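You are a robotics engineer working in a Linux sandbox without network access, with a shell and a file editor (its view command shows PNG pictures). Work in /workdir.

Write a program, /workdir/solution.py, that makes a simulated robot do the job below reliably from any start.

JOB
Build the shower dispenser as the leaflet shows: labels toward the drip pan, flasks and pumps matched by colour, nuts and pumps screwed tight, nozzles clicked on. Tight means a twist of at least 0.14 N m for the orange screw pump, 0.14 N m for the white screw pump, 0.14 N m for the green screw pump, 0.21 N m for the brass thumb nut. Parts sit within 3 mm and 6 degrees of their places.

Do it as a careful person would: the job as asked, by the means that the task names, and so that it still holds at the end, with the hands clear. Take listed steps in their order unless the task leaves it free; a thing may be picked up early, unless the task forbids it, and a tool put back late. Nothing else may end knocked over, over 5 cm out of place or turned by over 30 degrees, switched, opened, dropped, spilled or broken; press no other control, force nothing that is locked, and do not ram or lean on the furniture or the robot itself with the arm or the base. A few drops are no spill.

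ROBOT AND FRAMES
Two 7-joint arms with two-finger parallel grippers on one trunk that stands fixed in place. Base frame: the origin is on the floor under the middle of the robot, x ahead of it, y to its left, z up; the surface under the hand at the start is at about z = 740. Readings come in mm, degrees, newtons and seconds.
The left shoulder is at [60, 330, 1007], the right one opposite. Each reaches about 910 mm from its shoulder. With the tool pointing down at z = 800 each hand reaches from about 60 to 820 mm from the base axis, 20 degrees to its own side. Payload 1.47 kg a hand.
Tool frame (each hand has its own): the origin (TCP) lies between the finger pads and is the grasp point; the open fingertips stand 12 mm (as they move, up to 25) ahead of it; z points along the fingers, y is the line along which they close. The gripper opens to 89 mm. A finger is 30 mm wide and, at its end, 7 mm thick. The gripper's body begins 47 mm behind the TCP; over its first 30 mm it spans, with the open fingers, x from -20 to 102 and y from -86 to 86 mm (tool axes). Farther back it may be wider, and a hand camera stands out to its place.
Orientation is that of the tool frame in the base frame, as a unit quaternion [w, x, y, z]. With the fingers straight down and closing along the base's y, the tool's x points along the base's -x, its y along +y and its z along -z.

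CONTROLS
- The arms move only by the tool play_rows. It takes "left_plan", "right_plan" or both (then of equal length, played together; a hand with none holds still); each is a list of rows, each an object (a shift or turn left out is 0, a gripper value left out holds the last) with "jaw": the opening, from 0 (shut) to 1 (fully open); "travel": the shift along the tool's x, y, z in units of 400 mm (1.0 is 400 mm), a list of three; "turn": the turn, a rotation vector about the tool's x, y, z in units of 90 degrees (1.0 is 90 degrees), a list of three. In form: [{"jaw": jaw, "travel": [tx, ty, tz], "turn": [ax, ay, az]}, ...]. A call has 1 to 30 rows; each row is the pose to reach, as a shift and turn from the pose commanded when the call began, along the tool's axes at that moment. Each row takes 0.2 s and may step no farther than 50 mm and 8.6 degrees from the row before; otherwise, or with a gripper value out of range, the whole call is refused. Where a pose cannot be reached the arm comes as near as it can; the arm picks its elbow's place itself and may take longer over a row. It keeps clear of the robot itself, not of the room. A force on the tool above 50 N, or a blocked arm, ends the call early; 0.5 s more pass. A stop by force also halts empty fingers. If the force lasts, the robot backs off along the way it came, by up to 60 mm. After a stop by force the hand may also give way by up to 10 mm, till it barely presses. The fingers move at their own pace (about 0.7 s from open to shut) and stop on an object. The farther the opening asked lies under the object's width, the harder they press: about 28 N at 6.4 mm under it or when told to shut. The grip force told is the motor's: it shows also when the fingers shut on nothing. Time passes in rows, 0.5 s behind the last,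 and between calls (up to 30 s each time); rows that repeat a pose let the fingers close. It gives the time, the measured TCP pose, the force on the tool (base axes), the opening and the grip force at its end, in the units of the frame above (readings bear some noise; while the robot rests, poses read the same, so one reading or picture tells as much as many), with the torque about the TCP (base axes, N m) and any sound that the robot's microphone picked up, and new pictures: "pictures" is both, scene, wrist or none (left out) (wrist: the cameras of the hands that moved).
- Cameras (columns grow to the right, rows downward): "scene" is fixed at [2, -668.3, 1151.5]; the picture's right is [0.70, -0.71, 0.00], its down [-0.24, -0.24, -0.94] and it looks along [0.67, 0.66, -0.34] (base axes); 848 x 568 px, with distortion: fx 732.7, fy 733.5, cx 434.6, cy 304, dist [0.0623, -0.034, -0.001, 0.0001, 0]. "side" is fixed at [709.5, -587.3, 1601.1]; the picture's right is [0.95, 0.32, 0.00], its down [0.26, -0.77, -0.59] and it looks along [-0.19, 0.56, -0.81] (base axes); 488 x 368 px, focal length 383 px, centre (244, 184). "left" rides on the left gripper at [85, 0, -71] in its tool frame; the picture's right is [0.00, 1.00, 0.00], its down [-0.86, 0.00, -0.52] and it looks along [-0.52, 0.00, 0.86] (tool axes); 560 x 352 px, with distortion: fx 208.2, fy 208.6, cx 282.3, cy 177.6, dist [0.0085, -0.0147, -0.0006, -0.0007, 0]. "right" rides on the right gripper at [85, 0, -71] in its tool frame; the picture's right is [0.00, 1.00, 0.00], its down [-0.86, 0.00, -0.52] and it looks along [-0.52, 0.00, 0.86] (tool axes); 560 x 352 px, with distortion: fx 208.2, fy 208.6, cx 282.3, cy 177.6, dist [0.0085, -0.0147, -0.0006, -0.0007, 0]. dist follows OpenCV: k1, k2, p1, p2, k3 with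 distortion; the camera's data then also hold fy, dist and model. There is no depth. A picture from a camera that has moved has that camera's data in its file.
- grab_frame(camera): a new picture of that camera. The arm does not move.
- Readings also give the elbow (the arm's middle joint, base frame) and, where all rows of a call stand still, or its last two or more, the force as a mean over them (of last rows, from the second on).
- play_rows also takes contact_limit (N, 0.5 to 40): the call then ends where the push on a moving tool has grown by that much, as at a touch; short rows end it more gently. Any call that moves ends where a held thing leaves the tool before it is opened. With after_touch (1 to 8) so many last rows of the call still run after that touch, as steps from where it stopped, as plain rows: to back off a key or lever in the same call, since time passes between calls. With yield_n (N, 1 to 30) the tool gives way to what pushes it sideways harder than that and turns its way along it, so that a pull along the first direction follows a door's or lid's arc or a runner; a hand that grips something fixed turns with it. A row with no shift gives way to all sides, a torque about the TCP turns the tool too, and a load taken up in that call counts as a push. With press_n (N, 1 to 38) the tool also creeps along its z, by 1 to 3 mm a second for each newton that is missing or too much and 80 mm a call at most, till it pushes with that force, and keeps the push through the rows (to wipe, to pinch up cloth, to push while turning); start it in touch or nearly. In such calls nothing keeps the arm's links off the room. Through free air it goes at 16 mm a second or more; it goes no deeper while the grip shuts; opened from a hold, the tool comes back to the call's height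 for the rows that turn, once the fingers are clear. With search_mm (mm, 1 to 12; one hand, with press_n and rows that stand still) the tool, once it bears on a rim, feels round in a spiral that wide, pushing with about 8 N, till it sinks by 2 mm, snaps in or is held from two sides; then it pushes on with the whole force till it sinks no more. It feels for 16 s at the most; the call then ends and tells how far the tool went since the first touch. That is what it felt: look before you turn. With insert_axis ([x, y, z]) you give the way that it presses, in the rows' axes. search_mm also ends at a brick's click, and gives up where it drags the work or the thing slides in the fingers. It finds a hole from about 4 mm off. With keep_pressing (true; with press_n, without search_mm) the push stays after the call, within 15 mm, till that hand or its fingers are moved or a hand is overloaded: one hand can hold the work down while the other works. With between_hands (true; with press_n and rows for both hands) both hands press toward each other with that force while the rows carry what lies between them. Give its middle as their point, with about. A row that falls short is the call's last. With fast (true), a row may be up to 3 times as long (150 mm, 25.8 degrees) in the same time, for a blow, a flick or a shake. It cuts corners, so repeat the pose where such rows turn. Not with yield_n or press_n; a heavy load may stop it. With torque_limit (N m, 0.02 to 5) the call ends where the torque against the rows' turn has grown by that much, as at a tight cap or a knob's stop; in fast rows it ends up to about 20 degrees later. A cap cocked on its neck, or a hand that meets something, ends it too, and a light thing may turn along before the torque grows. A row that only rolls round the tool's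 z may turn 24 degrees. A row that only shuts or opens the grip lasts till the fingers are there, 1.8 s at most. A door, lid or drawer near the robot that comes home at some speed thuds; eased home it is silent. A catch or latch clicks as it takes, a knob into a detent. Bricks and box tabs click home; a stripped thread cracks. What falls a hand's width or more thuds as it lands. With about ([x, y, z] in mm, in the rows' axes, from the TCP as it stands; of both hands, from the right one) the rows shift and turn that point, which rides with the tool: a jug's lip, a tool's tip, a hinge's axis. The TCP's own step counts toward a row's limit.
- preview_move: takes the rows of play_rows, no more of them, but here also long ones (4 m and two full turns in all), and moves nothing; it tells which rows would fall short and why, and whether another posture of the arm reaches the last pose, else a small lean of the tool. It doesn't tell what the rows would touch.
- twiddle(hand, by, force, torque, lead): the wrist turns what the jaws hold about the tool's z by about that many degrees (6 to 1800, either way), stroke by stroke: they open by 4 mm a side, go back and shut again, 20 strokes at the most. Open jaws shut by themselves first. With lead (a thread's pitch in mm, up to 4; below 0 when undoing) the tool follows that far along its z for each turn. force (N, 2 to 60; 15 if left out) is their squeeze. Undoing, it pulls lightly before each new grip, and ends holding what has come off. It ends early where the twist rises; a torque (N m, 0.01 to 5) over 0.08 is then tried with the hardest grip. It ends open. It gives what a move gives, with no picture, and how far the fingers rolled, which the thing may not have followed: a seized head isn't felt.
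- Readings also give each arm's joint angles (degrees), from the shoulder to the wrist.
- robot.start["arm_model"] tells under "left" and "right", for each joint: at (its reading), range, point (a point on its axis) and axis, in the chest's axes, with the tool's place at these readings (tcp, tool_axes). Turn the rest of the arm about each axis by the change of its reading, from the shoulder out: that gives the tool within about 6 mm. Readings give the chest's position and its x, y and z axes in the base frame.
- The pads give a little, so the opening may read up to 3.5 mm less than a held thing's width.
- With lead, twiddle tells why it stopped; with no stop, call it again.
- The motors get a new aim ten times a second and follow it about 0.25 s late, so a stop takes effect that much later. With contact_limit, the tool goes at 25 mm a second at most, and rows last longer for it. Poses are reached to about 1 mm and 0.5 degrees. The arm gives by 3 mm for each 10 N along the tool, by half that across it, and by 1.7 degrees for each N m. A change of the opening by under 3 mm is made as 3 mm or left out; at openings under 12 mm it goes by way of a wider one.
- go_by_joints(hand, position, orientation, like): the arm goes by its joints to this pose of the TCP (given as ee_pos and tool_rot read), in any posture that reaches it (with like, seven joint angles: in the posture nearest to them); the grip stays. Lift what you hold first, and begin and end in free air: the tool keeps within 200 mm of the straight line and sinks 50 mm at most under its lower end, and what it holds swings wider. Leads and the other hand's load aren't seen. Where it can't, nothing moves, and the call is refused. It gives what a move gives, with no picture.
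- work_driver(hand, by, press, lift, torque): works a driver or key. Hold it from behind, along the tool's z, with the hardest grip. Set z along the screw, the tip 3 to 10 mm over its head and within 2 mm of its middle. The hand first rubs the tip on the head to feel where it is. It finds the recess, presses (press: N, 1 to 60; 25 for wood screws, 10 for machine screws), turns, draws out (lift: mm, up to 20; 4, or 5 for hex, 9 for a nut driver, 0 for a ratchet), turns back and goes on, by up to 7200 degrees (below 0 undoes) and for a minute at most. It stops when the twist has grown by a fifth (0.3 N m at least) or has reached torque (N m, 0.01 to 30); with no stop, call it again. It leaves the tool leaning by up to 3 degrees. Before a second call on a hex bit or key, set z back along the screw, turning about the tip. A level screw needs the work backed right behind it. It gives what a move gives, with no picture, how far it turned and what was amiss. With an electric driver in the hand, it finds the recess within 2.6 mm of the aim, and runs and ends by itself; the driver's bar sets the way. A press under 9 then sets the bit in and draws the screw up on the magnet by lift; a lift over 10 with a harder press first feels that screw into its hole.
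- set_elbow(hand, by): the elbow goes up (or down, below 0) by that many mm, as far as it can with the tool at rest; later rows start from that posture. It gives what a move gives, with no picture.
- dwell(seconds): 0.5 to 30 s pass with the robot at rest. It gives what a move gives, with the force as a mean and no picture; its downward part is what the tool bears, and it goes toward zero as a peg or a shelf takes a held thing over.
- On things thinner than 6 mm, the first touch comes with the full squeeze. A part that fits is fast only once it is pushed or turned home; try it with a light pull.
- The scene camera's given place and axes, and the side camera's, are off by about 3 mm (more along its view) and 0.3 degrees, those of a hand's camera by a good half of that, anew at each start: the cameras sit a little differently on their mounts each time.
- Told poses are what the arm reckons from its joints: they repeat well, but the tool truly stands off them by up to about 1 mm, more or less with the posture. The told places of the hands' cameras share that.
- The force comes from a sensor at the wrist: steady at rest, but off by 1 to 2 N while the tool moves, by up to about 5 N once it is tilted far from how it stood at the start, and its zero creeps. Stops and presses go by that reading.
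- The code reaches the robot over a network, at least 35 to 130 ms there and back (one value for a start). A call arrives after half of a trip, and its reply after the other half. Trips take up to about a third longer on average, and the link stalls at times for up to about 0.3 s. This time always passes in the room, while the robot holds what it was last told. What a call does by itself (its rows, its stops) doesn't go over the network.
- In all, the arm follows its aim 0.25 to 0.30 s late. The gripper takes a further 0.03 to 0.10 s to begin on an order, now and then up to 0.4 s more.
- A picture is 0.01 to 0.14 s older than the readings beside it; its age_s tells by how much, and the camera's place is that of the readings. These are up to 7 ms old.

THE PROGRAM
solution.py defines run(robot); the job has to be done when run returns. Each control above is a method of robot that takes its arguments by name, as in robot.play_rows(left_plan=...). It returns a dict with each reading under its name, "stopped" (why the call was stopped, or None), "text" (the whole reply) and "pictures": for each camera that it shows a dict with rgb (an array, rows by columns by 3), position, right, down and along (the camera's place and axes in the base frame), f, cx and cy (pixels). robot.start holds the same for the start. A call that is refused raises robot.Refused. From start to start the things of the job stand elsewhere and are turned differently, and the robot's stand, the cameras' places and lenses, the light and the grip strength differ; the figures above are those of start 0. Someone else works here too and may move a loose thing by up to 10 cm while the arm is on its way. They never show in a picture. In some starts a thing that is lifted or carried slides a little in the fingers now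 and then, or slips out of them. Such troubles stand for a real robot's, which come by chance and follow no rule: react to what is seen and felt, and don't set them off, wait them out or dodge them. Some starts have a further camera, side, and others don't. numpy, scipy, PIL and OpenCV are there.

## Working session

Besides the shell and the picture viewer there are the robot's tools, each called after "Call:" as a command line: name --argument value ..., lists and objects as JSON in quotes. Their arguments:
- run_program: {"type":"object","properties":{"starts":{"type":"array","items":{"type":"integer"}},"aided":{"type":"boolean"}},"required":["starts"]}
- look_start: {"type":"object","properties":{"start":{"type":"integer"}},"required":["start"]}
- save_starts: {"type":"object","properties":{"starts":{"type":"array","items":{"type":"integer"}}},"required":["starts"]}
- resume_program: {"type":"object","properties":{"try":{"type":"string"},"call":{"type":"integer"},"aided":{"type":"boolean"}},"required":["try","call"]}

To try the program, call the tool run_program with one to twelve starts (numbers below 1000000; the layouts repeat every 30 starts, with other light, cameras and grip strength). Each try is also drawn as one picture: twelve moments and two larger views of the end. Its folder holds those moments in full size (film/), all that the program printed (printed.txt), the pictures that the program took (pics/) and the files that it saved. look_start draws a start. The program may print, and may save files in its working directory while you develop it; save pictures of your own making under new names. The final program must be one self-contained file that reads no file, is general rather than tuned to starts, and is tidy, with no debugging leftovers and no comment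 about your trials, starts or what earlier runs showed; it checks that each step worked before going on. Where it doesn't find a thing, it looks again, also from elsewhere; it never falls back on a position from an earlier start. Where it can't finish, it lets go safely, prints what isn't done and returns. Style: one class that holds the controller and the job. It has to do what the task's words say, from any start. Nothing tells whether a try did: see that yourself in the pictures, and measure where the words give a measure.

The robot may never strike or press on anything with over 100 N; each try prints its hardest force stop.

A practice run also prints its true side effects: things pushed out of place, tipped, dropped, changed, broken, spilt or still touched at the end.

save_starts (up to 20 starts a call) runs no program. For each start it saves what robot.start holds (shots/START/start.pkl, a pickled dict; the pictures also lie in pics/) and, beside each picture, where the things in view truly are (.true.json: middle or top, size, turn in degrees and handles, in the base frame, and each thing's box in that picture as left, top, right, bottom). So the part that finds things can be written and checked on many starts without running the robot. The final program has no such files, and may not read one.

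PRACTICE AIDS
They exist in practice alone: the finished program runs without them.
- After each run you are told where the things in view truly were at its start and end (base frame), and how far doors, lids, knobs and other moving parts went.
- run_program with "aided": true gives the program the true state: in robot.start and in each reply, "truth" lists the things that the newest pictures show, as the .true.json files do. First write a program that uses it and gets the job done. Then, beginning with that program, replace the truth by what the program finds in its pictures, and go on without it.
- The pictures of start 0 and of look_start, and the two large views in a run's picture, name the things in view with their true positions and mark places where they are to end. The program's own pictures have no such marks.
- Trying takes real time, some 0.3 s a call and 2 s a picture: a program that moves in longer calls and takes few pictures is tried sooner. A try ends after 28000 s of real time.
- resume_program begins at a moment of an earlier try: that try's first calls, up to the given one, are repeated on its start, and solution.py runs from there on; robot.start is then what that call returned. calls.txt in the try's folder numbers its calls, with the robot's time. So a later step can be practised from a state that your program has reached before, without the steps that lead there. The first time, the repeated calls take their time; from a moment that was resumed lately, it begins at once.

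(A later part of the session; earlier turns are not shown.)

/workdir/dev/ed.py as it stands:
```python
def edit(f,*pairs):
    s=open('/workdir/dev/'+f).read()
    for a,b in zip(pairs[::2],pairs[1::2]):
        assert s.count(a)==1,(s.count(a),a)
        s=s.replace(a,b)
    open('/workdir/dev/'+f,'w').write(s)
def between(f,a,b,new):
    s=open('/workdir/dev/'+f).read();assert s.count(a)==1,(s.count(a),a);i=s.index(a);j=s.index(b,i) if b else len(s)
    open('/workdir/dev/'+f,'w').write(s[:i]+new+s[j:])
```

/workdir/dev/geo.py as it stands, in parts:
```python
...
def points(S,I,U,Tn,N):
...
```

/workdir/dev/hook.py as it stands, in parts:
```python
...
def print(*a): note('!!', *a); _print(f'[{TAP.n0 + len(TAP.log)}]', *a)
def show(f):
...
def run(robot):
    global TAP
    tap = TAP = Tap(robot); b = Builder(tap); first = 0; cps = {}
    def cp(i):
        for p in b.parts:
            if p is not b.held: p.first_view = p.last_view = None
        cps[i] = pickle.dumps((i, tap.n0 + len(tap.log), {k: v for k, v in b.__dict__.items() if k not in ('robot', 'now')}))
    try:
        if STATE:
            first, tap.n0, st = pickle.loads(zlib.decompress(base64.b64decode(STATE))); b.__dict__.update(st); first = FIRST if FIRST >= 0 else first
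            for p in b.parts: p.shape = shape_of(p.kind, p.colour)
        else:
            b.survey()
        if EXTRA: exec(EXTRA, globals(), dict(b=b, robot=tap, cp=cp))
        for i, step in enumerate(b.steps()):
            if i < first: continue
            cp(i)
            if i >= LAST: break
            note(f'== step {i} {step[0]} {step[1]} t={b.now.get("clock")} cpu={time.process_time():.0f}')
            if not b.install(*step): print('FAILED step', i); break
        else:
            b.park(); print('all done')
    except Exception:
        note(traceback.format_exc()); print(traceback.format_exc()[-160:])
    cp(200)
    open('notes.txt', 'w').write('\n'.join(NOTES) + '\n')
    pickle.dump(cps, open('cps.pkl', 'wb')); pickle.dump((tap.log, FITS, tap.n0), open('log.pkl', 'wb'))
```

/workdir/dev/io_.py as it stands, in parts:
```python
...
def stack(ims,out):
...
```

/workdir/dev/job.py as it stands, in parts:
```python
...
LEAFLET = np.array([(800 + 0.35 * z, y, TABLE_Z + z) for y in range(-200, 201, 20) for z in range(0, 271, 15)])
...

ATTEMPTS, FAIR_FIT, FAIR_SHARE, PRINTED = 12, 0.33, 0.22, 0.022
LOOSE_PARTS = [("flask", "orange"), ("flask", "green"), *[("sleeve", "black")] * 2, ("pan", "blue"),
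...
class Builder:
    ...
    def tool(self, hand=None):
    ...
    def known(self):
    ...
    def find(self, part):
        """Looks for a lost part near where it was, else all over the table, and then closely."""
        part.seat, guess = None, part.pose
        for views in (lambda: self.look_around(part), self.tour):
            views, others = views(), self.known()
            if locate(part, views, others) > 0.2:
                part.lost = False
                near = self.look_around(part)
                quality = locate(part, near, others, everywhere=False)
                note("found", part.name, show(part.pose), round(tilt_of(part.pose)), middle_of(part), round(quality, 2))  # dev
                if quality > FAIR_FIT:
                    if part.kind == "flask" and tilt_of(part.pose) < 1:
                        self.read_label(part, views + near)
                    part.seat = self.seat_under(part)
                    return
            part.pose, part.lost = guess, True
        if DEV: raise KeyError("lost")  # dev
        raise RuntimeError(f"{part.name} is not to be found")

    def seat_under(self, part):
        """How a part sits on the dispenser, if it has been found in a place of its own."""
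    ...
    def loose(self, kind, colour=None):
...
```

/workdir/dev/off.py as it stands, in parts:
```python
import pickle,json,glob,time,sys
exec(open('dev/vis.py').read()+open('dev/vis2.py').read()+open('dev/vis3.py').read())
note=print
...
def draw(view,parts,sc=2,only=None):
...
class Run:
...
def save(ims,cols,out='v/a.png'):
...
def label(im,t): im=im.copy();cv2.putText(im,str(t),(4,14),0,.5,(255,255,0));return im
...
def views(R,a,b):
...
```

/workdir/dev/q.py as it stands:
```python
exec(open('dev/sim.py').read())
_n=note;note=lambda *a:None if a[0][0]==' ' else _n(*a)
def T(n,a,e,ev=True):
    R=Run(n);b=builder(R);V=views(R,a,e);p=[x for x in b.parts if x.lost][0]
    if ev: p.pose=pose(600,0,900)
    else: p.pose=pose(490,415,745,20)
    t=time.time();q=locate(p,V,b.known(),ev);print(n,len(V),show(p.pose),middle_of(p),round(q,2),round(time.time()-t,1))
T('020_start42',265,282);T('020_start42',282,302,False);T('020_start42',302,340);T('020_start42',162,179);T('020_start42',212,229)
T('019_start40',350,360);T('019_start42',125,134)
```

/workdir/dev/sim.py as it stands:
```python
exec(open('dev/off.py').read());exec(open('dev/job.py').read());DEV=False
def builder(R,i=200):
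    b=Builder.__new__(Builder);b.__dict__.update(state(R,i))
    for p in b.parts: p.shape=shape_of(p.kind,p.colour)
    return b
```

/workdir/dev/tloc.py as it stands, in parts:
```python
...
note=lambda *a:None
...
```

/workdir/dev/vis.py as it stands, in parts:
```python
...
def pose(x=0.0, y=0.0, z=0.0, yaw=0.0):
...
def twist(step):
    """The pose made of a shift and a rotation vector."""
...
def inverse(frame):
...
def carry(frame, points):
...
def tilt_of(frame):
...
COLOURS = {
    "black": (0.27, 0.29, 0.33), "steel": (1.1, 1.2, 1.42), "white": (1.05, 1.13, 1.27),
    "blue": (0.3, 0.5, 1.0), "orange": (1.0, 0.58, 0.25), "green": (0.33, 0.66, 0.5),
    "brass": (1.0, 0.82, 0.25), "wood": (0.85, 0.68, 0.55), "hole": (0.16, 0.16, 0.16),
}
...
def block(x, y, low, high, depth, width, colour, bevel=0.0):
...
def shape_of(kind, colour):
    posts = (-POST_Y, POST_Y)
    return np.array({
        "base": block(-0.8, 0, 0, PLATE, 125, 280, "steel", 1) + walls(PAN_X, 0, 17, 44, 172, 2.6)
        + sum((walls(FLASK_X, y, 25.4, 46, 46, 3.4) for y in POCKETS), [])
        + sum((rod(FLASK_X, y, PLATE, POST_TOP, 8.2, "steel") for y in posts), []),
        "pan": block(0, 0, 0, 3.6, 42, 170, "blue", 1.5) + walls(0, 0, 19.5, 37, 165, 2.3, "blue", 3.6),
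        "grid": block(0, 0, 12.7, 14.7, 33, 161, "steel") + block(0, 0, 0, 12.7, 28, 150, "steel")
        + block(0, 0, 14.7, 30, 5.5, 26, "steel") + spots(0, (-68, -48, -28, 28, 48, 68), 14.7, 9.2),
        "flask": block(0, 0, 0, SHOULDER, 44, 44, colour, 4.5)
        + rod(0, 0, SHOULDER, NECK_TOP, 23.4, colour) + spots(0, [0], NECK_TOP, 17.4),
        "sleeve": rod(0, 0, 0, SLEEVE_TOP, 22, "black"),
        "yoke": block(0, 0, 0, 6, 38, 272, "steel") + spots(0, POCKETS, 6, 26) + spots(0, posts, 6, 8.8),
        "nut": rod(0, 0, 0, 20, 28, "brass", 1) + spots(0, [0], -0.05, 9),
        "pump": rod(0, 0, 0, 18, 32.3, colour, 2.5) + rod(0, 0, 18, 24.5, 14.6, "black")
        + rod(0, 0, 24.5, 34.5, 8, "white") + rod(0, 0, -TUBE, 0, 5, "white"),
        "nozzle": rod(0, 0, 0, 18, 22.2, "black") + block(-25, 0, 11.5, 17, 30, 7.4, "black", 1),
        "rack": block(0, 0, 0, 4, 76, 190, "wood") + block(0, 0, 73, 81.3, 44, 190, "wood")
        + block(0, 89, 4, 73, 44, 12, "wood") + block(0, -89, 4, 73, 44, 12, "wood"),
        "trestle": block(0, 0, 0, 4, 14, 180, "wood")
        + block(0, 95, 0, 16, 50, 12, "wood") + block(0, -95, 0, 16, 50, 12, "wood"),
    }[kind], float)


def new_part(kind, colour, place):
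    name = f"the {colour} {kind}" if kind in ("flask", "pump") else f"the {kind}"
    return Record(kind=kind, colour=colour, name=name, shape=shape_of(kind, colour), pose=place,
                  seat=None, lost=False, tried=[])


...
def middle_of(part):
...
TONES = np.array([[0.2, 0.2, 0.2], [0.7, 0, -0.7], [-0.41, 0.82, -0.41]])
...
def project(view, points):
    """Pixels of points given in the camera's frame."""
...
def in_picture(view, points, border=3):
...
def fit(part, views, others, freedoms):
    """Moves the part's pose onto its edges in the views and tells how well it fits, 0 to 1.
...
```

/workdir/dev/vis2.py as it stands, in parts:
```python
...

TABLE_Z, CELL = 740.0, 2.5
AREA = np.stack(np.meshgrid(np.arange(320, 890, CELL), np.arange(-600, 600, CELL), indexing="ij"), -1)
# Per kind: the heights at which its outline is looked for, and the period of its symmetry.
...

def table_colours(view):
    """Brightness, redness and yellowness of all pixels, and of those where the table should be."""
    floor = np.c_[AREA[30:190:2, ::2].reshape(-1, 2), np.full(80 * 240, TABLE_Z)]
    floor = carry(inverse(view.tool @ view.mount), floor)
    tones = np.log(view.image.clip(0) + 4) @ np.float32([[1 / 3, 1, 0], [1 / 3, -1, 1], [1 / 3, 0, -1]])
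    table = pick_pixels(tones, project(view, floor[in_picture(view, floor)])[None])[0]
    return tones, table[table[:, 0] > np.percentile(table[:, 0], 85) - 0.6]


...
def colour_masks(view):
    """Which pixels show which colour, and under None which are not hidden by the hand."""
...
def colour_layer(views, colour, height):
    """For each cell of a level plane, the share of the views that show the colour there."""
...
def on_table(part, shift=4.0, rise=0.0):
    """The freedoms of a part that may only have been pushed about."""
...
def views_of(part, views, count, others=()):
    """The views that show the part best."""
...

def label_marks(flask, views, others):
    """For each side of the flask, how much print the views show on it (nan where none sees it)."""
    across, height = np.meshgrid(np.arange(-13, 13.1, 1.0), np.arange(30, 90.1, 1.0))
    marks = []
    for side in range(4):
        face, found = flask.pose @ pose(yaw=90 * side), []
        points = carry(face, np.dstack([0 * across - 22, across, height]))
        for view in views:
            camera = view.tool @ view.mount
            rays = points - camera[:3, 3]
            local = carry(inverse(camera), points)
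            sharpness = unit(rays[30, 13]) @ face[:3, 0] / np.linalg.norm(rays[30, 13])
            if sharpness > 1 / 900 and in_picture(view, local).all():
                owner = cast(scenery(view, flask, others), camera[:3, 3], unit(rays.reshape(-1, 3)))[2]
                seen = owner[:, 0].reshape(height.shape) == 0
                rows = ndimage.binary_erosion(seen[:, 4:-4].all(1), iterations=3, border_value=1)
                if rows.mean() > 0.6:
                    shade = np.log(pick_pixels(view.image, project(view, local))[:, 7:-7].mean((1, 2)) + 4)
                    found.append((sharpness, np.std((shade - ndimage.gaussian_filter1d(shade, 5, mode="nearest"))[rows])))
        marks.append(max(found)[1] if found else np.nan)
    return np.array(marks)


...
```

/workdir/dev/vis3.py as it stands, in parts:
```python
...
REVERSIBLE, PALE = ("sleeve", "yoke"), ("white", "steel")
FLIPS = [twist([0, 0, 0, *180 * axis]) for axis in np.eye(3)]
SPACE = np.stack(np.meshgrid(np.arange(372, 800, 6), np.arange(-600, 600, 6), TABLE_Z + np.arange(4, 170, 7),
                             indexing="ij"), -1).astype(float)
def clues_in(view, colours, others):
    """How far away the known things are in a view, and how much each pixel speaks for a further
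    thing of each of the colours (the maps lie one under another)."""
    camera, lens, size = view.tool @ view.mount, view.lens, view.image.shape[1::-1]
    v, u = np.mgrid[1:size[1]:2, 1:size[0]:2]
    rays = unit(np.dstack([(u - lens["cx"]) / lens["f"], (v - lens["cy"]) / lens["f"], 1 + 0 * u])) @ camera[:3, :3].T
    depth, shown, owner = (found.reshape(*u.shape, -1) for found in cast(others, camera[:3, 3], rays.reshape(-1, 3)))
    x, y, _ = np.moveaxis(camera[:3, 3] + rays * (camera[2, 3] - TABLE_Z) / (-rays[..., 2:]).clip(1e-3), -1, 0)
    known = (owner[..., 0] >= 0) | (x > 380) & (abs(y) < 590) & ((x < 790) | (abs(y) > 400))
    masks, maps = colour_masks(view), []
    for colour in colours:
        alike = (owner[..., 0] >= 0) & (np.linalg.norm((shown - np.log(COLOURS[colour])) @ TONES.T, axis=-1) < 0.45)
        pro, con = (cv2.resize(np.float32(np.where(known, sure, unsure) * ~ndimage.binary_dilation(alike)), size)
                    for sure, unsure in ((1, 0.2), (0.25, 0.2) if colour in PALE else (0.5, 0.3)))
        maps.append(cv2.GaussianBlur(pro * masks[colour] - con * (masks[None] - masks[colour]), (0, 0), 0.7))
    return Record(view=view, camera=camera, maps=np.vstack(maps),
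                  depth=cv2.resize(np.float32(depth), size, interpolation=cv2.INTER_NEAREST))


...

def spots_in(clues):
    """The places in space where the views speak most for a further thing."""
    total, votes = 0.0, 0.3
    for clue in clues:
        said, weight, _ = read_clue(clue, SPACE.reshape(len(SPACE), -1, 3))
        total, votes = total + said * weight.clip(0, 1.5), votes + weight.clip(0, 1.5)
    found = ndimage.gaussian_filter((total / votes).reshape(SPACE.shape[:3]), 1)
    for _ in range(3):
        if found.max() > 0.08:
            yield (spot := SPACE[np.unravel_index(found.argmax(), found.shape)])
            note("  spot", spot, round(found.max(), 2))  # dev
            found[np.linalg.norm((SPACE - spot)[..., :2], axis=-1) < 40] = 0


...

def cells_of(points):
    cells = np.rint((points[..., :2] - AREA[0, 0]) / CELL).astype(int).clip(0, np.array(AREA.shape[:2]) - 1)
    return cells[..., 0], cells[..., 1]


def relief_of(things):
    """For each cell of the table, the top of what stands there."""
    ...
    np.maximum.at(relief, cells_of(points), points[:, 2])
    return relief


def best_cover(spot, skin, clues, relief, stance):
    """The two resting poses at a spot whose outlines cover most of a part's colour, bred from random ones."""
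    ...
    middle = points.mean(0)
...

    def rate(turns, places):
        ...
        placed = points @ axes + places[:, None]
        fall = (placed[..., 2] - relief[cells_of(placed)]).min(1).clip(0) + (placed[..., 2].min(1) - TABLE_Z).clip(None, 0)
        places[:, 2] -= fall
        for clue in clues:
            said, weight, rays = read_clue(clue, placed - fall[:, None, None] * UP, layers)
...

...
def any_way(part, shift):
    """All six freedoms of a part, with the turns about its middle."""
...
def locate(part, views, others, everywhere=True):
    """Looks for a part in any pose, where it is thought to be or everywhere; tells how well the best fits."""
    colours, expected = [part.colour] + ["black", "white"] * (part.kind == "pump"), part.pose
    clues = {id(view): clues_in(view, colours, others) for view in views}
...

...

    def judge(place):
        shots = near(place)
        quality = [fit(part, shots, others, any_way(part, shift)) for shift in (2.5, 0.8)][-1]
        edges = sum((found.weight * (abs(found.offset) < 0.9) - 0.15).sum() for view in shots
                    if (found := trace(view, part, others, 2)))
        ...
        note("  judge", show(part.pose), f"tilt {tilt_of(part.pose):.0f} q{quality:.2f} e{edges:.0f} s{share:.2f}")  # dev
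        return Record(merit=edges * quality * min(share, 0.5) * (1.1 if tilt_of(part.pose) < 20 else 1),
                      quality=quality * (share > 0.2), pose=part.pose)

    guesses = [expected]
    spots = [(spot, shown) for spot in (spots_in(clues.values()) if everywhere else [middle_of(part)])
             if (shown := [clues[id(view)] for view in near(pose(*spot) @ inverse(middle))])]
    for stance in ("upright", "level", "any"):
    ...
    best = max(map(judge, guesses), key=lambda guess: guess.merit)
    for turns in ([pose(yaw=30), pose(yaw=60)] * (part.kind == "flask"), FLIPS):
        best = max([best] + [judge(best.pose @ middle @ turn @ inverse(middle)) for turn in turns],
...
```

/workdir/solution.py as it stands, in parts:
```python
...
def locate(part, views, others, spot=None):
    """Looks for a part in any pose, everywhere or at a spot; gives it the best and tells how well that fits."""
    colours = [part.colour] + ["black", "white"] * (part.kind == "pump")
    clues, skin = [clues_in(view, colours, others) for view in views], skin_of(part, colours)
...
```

```bash
cd /workdir && cat > dev/e1.py <<'E'
exec(open('dev/ed.py').read())
edit('vis3.py',
'''    masks, maps = colour_masks(view), []
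    for colour in colours:
        alike = (owner[..., 0] >= 0) & (np.linalg.norm((shown - np.log(COLOURS[colour])) @ TONES.T, axis=-1) < 0.45)
''','''    labelled = np.isin(owner[..., 0], [number for number, other in enumerate(others) if other.kind == "flask"])
    masks, maps = colour_masks(view), []
    for colour in colours:
        alike = (owner[..., 0] >= 0) & (np.linalg.norm((shown - np.log(COLOURS[colour])) @ TONES.T, axis=-1) < 0.45)
        alike |= labelled & (colour in PALE)
''',
'''def spots_in(clues):
    """The places in space where the views speak most for a further thing."""''','''def spots_in(clues, barred):
    """The places in space, other than the barred ones, where the views speak most for a further thing."""''',
'''    for _ in range(3):
        if found.max() > 0.08:
            yield (spot := SPACE[np.unravel_index(found.argmax(), found.shape)])
            note("  spot", spot, round(found.max(), 2))  # dev
            found[np.linalg.norm((SPACE - spot)[..., :2], axis=-1) < 40] = 0
''','''    spots = list(barred)
    for _ in range(3):
        for spot in spots:
            found[np.linalg.norm((SPACE - spot)[..., :2], axis=-1) < 40] = 0
        if found.max() > 0.08:
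            spots.append(SPACE[np.unravel_index(found.argmax(), found.shape)])
            note("  spot", spots[-1], round(found.max(), 2))  # dev
    return spots[len(barred):]
''',
'''def best_cover(''','''def fall_of(points, relief):
    """How far sets of points would fall, or have to rise out of the table."""
    heights = points[..., 2]
    return (heights - relief[cells_of(points)]).min(-1).clip(0) + (heights.min(-1) - TABLE_Z).clip(None, 0)


def best_cover(''',
'''        fall = (placed[..., 2] - relief[cells_of(placed)]).min(1).clip(0) + (placed[..., 2].min(1) - TABLE_Z).clip(None, 0)
        places[:, 2] -= fall
''','''        places[:, 2] -= (fall := fall_of(placed, relief))
''',
'''        quality = [fit(part, shots, others, any_way(part, shift)) for shift in (2.5, 0.8)][-1]
''','''        for shift in (2.5, 0.8):
            quality = fit(part, shots, others, on_table(part, shift, shift) if tilt_of(place) < 0.1 else any_way(part, shift))
''',
'''        return Record(merit=edges * quality * min(share, 0.5) * (1.1 if tilt_of(part.pose) < 20 else 1),
                      quality=quality * (share > 0.2), pose=part.pose)
''','''        likely = (1 + 0.12 * (tilt_of(part.pose) < 0.1)) / (1 + (fall_of(carry(part.pose, skin[0]), relief) / 10) ** 2)
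        return Record(merit=edges * quality * min(share, 0.5) * likely, quality=quality * (share > 0.2), pose=part.pose)
''',
'''    guesses = [expected]
    spots = [(spot, shown) for spot in (spots_in(clues.values()) if everywhere else [middle_of(part)])
''','''    guesses = [pose(z=-fall_of(carry(part.pose, skin[0]), relief)) @ part.pose]
    spots = [(spot, shown) for spot in (spots_in(clues.values(), part.not_at) if everywhere else [middle_of(part)])
''',
'colours, expected = [part.colour] + ["black", "white"] * (part.kind == "pump"), part.pose','colours = [part.colour] + ["black", "white"] * (part.kind == "pump")',
'for turns in ([pose(yaw=30), pose(yaw=60)] * (part.kind == "flask"), FLIPS):','for turns in (LOOKALIKES.get(part.kind, []), FLIPS):',
'SPACE = np','''LOOKALIKES = {"flask": [pose(yaw=30), pose(yaw=60)],
              "nut": [pose(yaw=yaw) @ twist([0, 0, 0, 90, 0, 0]) for yaw in range(0, 360, 30)]}
SPACE = np''')
edit('vis.py','tried=[])','tried=[], not_at=[])')
edit('hook.py','p.shape = shape_of(p.kind, p.colour)','p.shape = shape_of(p.kind, p.colour); p.not_at = []')
edit('sim.py','p.shape=shape_of(p.kind,p.colour)','p.shape=shape_of(p.kind,p.colour);p.not_at=[]')
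edit('job.py','''                if quality > FAIR_FIT:
''','''                if quality > (FAIR_FIT if part.name == "the white flask" else GOOD_FIT):
''','''                    part.seat = self.seat_under(part)
                    return
''','''                    part.seat, part.not_at = self.seat_under(part), []
                    return
                part.not_at = part.not_at[-2:] + [middle_of(part)]
''','ATTEMPTS, FAIR_FIT, FAIR_SHARE, PRINTED = 12, 0.33, 0.22, 0.022','ATTEMPTS, FAIR_FIT, GOOD_FIT, FAIR_SHARE, PRINTED = 12, 0.33, 0.42, 0.22, 0.022')
E
python3 dev/e1.py; export OMP_NUM_THREADS=1 OPENBLAS_NUM_THREADS=1; (timeout 550 python3 dev/q.py | tail -4; timeout 400 python3 dev/tloc.py 019_start39 ) & timeout 550 python3 dev/tloc.py 019_start36 019_start41; wait
```

```text
020_start42 4 (670.6 129.2 784.4|10.9 89.3 -10.1) [721.78 117.01 784.62] 0.67 10.5
020_start42 4 (645.5 477.0 762.5|110.1 30.0 -110.2) [600.05 450.36 762.57] 0.78 9.4
019_start40 3 (573.3 -151.3 767.0|6.8 124.5 123.4) [ 574.36 -141.32  766.92] 0.77 4.9
019_start42 3 (671.0 129.2 784.5|75.4 59.0 59.6) [722.21 116.95 784.5 ] 0.82 9.9
019_start36 orange flask 0.0/0/-0 q0.81; green flask 0.0/0/-0 q0.72; sleeve 0.0/0/-0 q0.96; pan 0.1/0/0 q0.79; yoke 0.1/0/0 q0.84; grid 0.0/0/-0 q0.71; white flask 0.1/0/0 q0.48; nut 0.0/0/-0 q0.86; orange pump 0.9/0/0 q0.72; green pump 1.1/0/-0 q0.84; white pump 411.9/94/-0 q0.35; nozzle 0.0/0/0 q0.97
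019_start39 orange flask 0.1/0/0 q0.75; green flask 282.7/0/31 q0.00; sleeve 0.1/0/-0 q0.95; pan 16.9/170/-0 q0.71; yoke 1.2/0/0 q0.81; grid 0.0/0/-0 q0.72; white flask 0.0/0/0 q0.55; nut 0.1/0/0 q0.88; orange pump 0.7/0/-0 q0.71; green pump 0.6/0/-0 q0.83; white pump 0.1/0/0 q0.75; nozzle 0.0/0/-0 q0.97
019_start41 orange flask 0.1/0/0 q0.68; green flask 0.1/0/-0 q0.80; sleeve 0.0/0/0 q0.93; pan 16.3/175/0 q0.88; yoke 0.0/0/-0 q0.84; grid 0.0/0/-0 q0.72; white flask 0.1/0/0 q0.49; nut 0.0/0/0 q0.89; orange pump 0.8/0/-0 q0.77; green pump 0.8/0/-0 q0.89; white pump 0.5/0/0 q0.79; nozzle 0.0/0/0 q0.96
```

```bash
cd /workdir && cat > dev/q.py <<'E'
exec(open('dev/sim.py').read())
_n=note;note=lambda *a:None if 'judge' in a[0] else _n(*a)
ims=[]
for n,name in(('019_start39','the green flask'),('019_start36','the white pump')):
    R=Run(n);b=builder(R,0);V=views(R,0,60)[:12]
    p=[x for x in b.parts if x.name==name][0];t=p.pose;print(name,show(t));p.lost=True
    spots_in([clues_in(v,[p.colour],b.known()) for v in V],[])
    for v in views_of(p,V,3,b.known()):
        m=clues_in(v,[p.colour],b.known()).maps
        ims+=[label(cv2.resize(v.rgb,None,fx=.7,fy=.7),v.call),cv2.resize(np.uint8(np.dstack([(m*255).clip(0,255),(m*255).clip(0,255),(-m*400).clip(0,255)])),None,fx=.7,fy=.7)]
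save(ims,4)
COLOURS['sky']=(0.42,0.66,1.25)
for n in range(36,44):
    R=Run(f'019_start{n}');b=builder(R,0);V=views(R,0,60)[:12];p=b.loose('pan')[0];W=views_of(p,V,4);q0=fit(p,W,b.known(),on_table(p,1,.5));t=p.pose
    p.shape=np.vstack([p.shape,block(0,0,3.6,3.65,37,165,'sky')]);q1=fit(p,W,b.known(),on_table(p,1,.5));print(n,round(q0,2),round(q1,2),show(inverse(t)@p.pose))
E
python3 dev/q.py
```

```text
the green flask (780.4 218.5 740.0|0.0 0.0 -25.0)
  spot [618. -60. 758.] 0.57
the white pump (670.1 -359.8 821.3|0.0 0.0 0.0)
  spot [774.  30. 744.] 0.81
  spot [768.  84. 744.] 0.8
  spot [774. -12. 744.] 0.79
36 0.63 0.68 (-0.7 0.7 -1.4|0.0 0.0 0.2)
37 0.74 0.57 (0.8 0.7 -2.5|0.0 0.0 -0.0)
38 0.81 0.79 (-0.8 0.5 -1.3|0.0 0.0 -0.2)
39 0.58 0.62 (1.1 0.9 -1.9|0.0 0.0 0.0)
40 0.76 0.71 (-0.2 0.1 -2.3|0.0 0.0 0.3)
41 0.71 0.71 (-1.1 0.3 -1.0|0.0 0.0 0.0)
42 0.8 0.72 (-0.5 -0.2 -0.5|0.0 0.0 0.1)
43 0.71 0.73 (-1.1 0.9 -1.2|0.0 0.0 -0.1)
```

View /workdir/v/a.png

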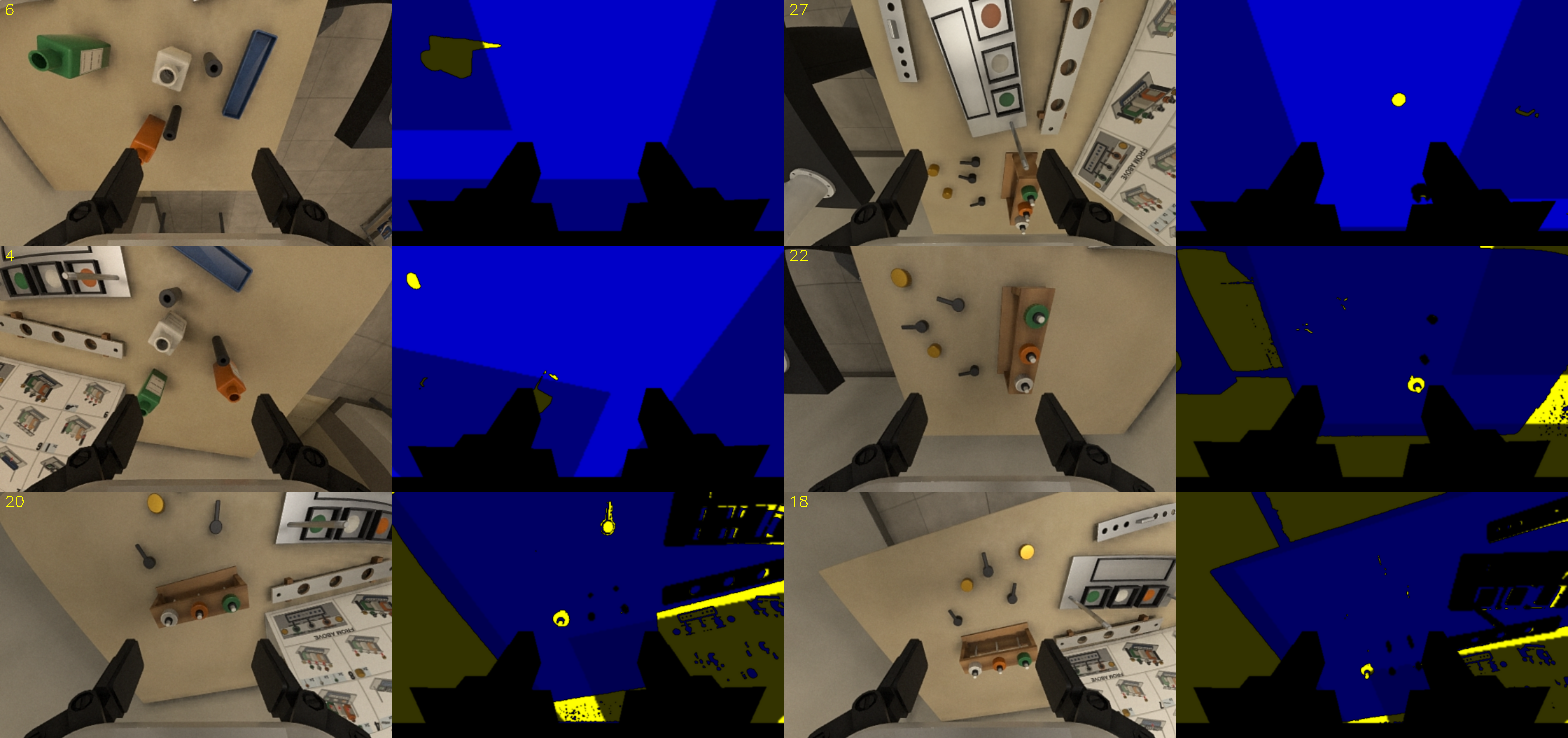

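```bash
cd /workdir && python3 - <<'E'
import json,glob
for s in (0,6,9,12):
    n=set()
    for f in glob.glob(f'shots/{s}/pics/*.true.json'):
        for t in json.load(open(f))['things']: n.add(t['name'])
    print(s,[x for x in n if not any(k in x for k in('flask','pump','nozzle','nut','sleeve','pan','grid'))])
E
cat > dev/q.py <<'E'
exec(open('dev/sim.py').read())
ims=[]
for n,cs in((36,(27,20)),(39,(4,27))):
  R=Run(f'019_start{n}');V={v.call:v for v in views(R,0,60)[:12]}
  for c in cs:
    v=V[c];im=cv2.resize(v.rgb,None,fx=1.4,fy=1.4);cam=inverse(v.tool@v.mount)
    for P,col in((LEAFLET,(255,0,0)),(np.array([(765,y,740) for y in range(-220,221,10)]),(0,0,255))):
        L=carry(cam,P)
        for u in project(v,L[in_picture(v,L)]): cv2.circle(im,tuple((u*1.4).astype(int)),1,col,-1)
    ims.append(im)
save(ims,2)
E
python3 dev/q.py
```

```text
0 ['dispenser base', 'yoke plate']
6 ['dispenser base', 'yoke plate']
9 ['dispenser base', 'yoke plate']
12 ['dispenser base', 'yoke plate']Traceback (most recent call last):
  File "/workdir/dev/q.py", line 6, in <module>
    v=V[c];im=cv2.resize(v.rgb,None,fx=1.4,fy=1.4);cam=inverse(v.tool@v.mount)
      ~^^^
KeyError: 27
```

View /workdir/v/a.png

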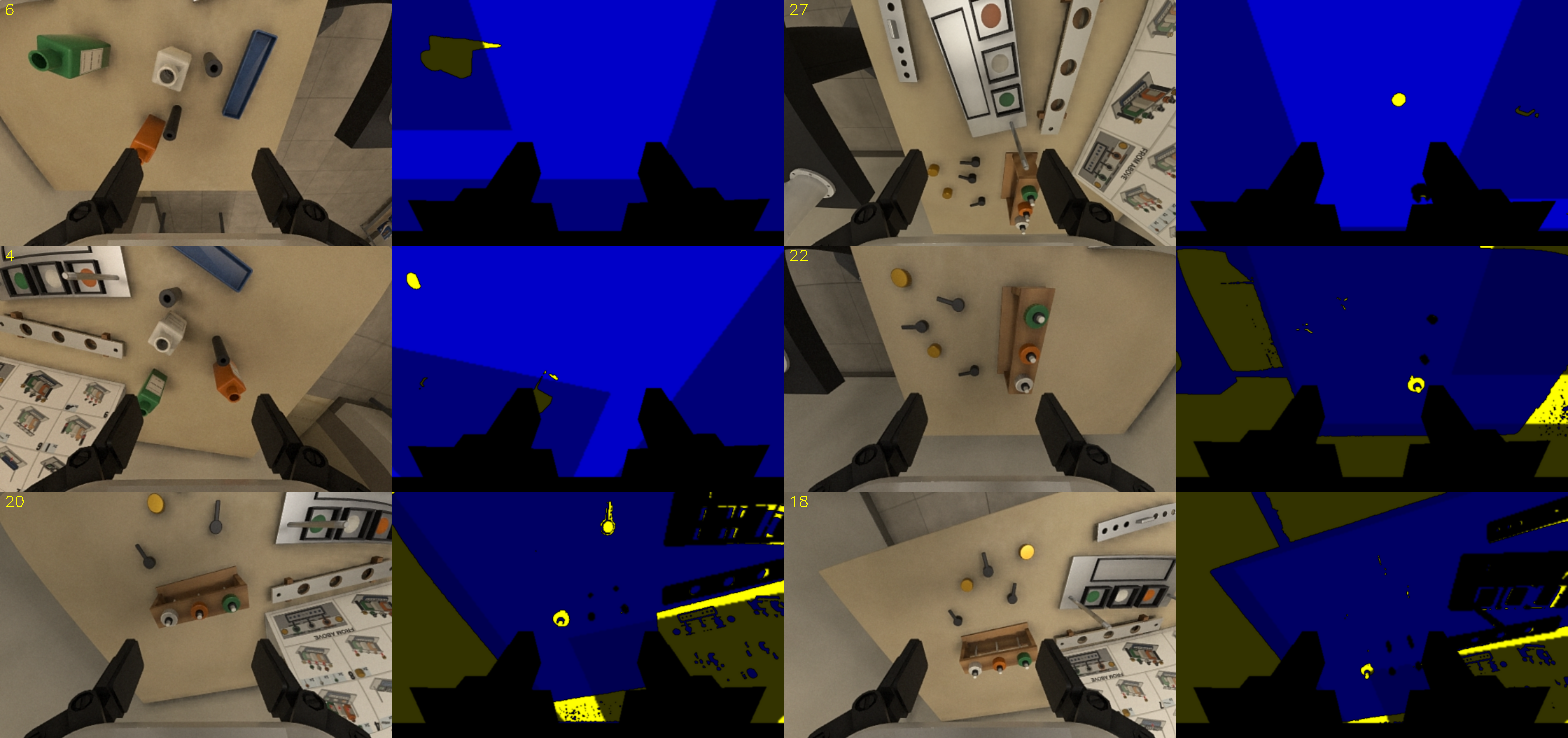

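```bash
cd /workdir && sed -i 's/((36,(27,20)),(39,(4,27)))/((36,(18,20)),(39,(4,27)))/' dev/q.py && python3 dev/q.py
```

```text
(no output)
```

View /workdir/v/a.png

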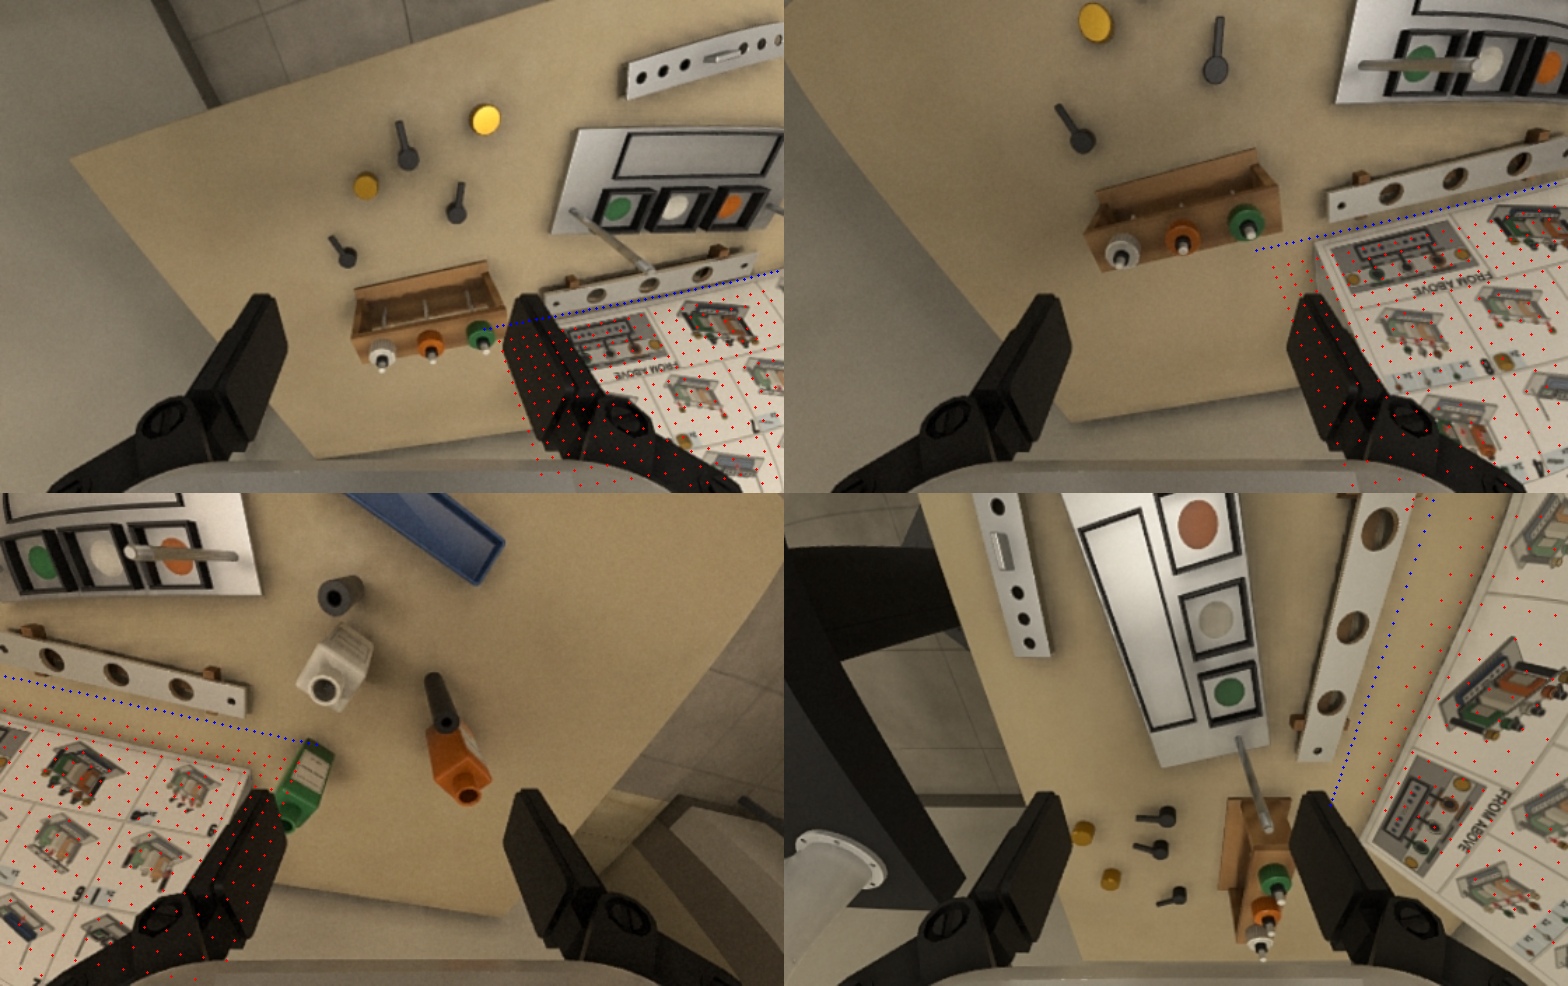

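```bash
cd /workdir && cat > dev/q.py <<'E'
exec(open('dev/sim.py').read())
for n in ['017_start31']+[f'018_start{i}' for i in range(32,36)]+[f'019_start{i}' for i in range(36,44)]:
    R=Run(n);b=builder(R,0);V=views(R,0,60)[:12]
    L=colour_layer(V,'white',TABLE_Z);xs=AREA[:,0,0];ys=AREA[0,:,1]
    prof=L[:,abs(ys)<120].mean(1)
    i=[k for k in range(len(xs)) if xs[k]>735]
    print(n,b.base.pose[:2,3].round(),''.join(str(int(min(prof[k],.99)*10)) for k in i))
E
python3 dev/q.py
```

```text
017_start31 [538. -43.] 7788944200000000000000000000000000000123456788888777777777777
018_start32 [580. -25.] 7788954310000000000000000000000000123445678887766666677777666
018_start33 [587. -30.] 7788854310000000000000000000112334556678888888877777666666666
018_start34 [556.  33.] 7788954310000000000000000000000000000000000000000000003688888
018_start35 [590. -16.] 7889844200000000000000000000000000000000000000017888888888888
019_start36 [579.  25.] 7788844310136999999997777667777666787656777666667777776788888
019_start37 [595. -34.] 6788954300000000000112223344455666778888888888887777766666666
019_start38 [580.   0.] 7788954310000000000000000000000135688999988866666666677655566
019_start39 [574.  -2.] 7788944310000000000000000000000000026899999998888877776666666
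019_start40 [580. -35.] 7889944310000000000000002467999988888888777766677766676666666
019_start41 [547.  30.] 7788844310000000011222333445556667778888888888887776666666666
019_start42 [553.  22.] 7789944200000000000000000000000000000000000246788888888888877
019_start43 [583. -34.] 7789944200000000000123345678899988877666677777776667766666666
```

```bash
cd /workdir && cat > dev/q.py <<'E'
exec(open('dev/sim.py').read())
AREA = np.stack(np.meshgrid(np.arange(320, 1100, CELL), np.arange(-600, 600, CELL), indexing="ij"), -1)
ims=[]
for n in ['017_start31']+[f'018_start{i}' for i in range(32,36)]+[f'019_start{i}' for i in range(36,43)]:
    R=Run(n);V=views(R,0,60)[:12]
    L=colour_layer(V,'white',TABLE_Z)[160:,110:370]
    im=np.uint8(np.dstack([L*255]*3).clip(0,255));im[::20,::20]=(255,0,0)
    ims.append(label(cv2.resize(im,None,fx=1.5,fy=1.5),n[-2:]))
save(ims,4)
E
python3 dev/q.py
```

```text
(no output)
```

View /workdir/v/a.png

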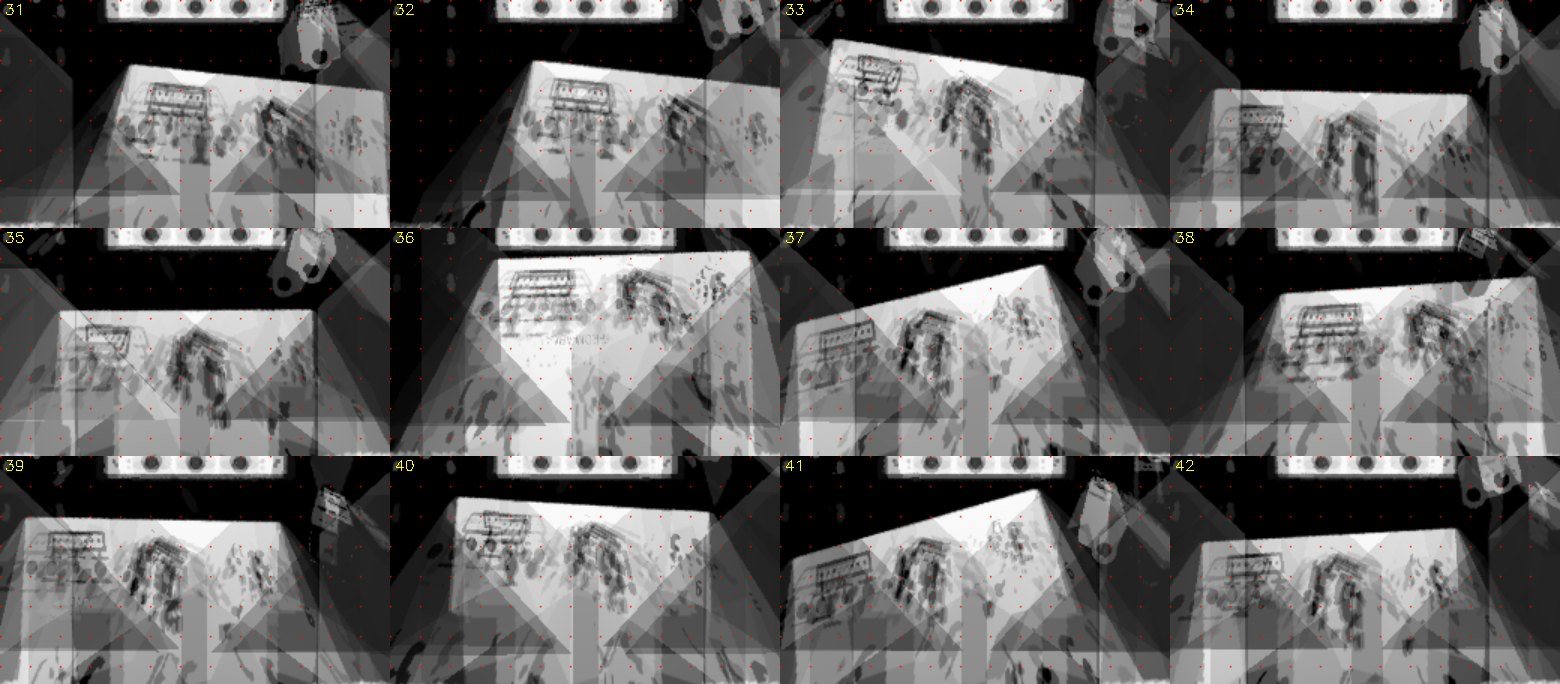

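```bash
cd /workdir && cat > dev/e1.py <<'E'
exec(open('dev/ed.py').read())
edit('vis.py','''        "trestle": block''','''        "leaflet": block(3, 0, 0, 300, 6, 424, "white"),
        "trestle": block''')
edit('vis2.py','np.arange(320, 890, CELL)','np.arange(320, 920, CELL)',
'def label_marks(','''def leaflet_in(views):
    """The pose of the leaflet, which leans back behind the work: at its foot the table turns white."""
    layer, line = colour_layer(views, "white", TABLE_Z), np.outer(np.arange(-205, 206, 10), [0, 1, 0])

    def contrast(place):
        behind, before = (layer[cells_of(carry(place, line + [x, 0, 0]))] for x in (4, -4))
        return (behind - before).sum()

    places = itertools.product(range(750, 890, 4), range(-160, 161, 10), [TABLE_Z], range(-24, 25, 2))
    return max(itertools.starmap(pose, places), key=contrast) @ twist([0, 0, 0, 0, LEAN, 0])


def label_marks(''',
'TABLE_Z, CELL = 740.0, 2.5','TABLE_Z, CELL, LEAN = 740.0, 2.5, 20.0')
s=open('dev/vis3.py').read();i=s.index('def cells_of');j=s.index('def relief_of');c=s[i:j];open('dev/vis3.py','w').write(s[:i]+s[j:])
edit('vis2.py','def table_colours(',c+'def table_colours(')
E
python3 dev/e1.py; cat > dev/q.py <<'E'
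exec(open('dev/sim.py').read())
ims=[]
for n in ['017_start31','019_start36','019_start37','019_start41']:
    R=Run(n);b=builder(R,0);V=views(R,0,60)[:12];t=time.time();P=leaflet_in(V)@twist([0,0,0,0,-LEAN,0]);t=time.time()-t;out=[]
    for lean in range(10,61,5):
        p=new_part('leaflet','white',P@twist([0,0,0,0,lean,0]));q=fit(p,V,b.known(),np.diag([2,3,0,0,1.5,.5]));out.append((q,tilt_of(p.pose),p))
    q,l,p=max(out,key=lambda o:o[0]);print(n,show(P),round(t,1),round(q,2),round(l,1),show(p.pose))
    ims+=[draw(v,[p]+b.known(),.9,[p]) for v in V if v.call in(10,12,13,26,27,28,29)][:3]
save(ims,3)
E
python3 dev/q.py
```

```text
017_start31 (846.0 90.0 740.0|-0.0 -0.0 -6.0) 1.4 0.49 49.2 (839.2 90.8 749.8|2.6 49.1 -5.5)
019_start36 (766.0 40.0 740.0|-0.0 -0.0 2.0) 1.3 0.54 42.7 (763.0 47.4 742.7|-0.8 42.7 1.8)
019_start37 (826.0 -80.0 740.0|0.0 0.0 14.0) 1.4 0.51 43.5 (823.0 -84.6 744.8|-5.7 43.2 12.6)
019_start41 (830.0 -100.0 740.0|-0.0 -0.0 16.0) 1.4 0.61 47.0 (826.5 -102.3 745.7|-6.5 46.7 15.3)
```

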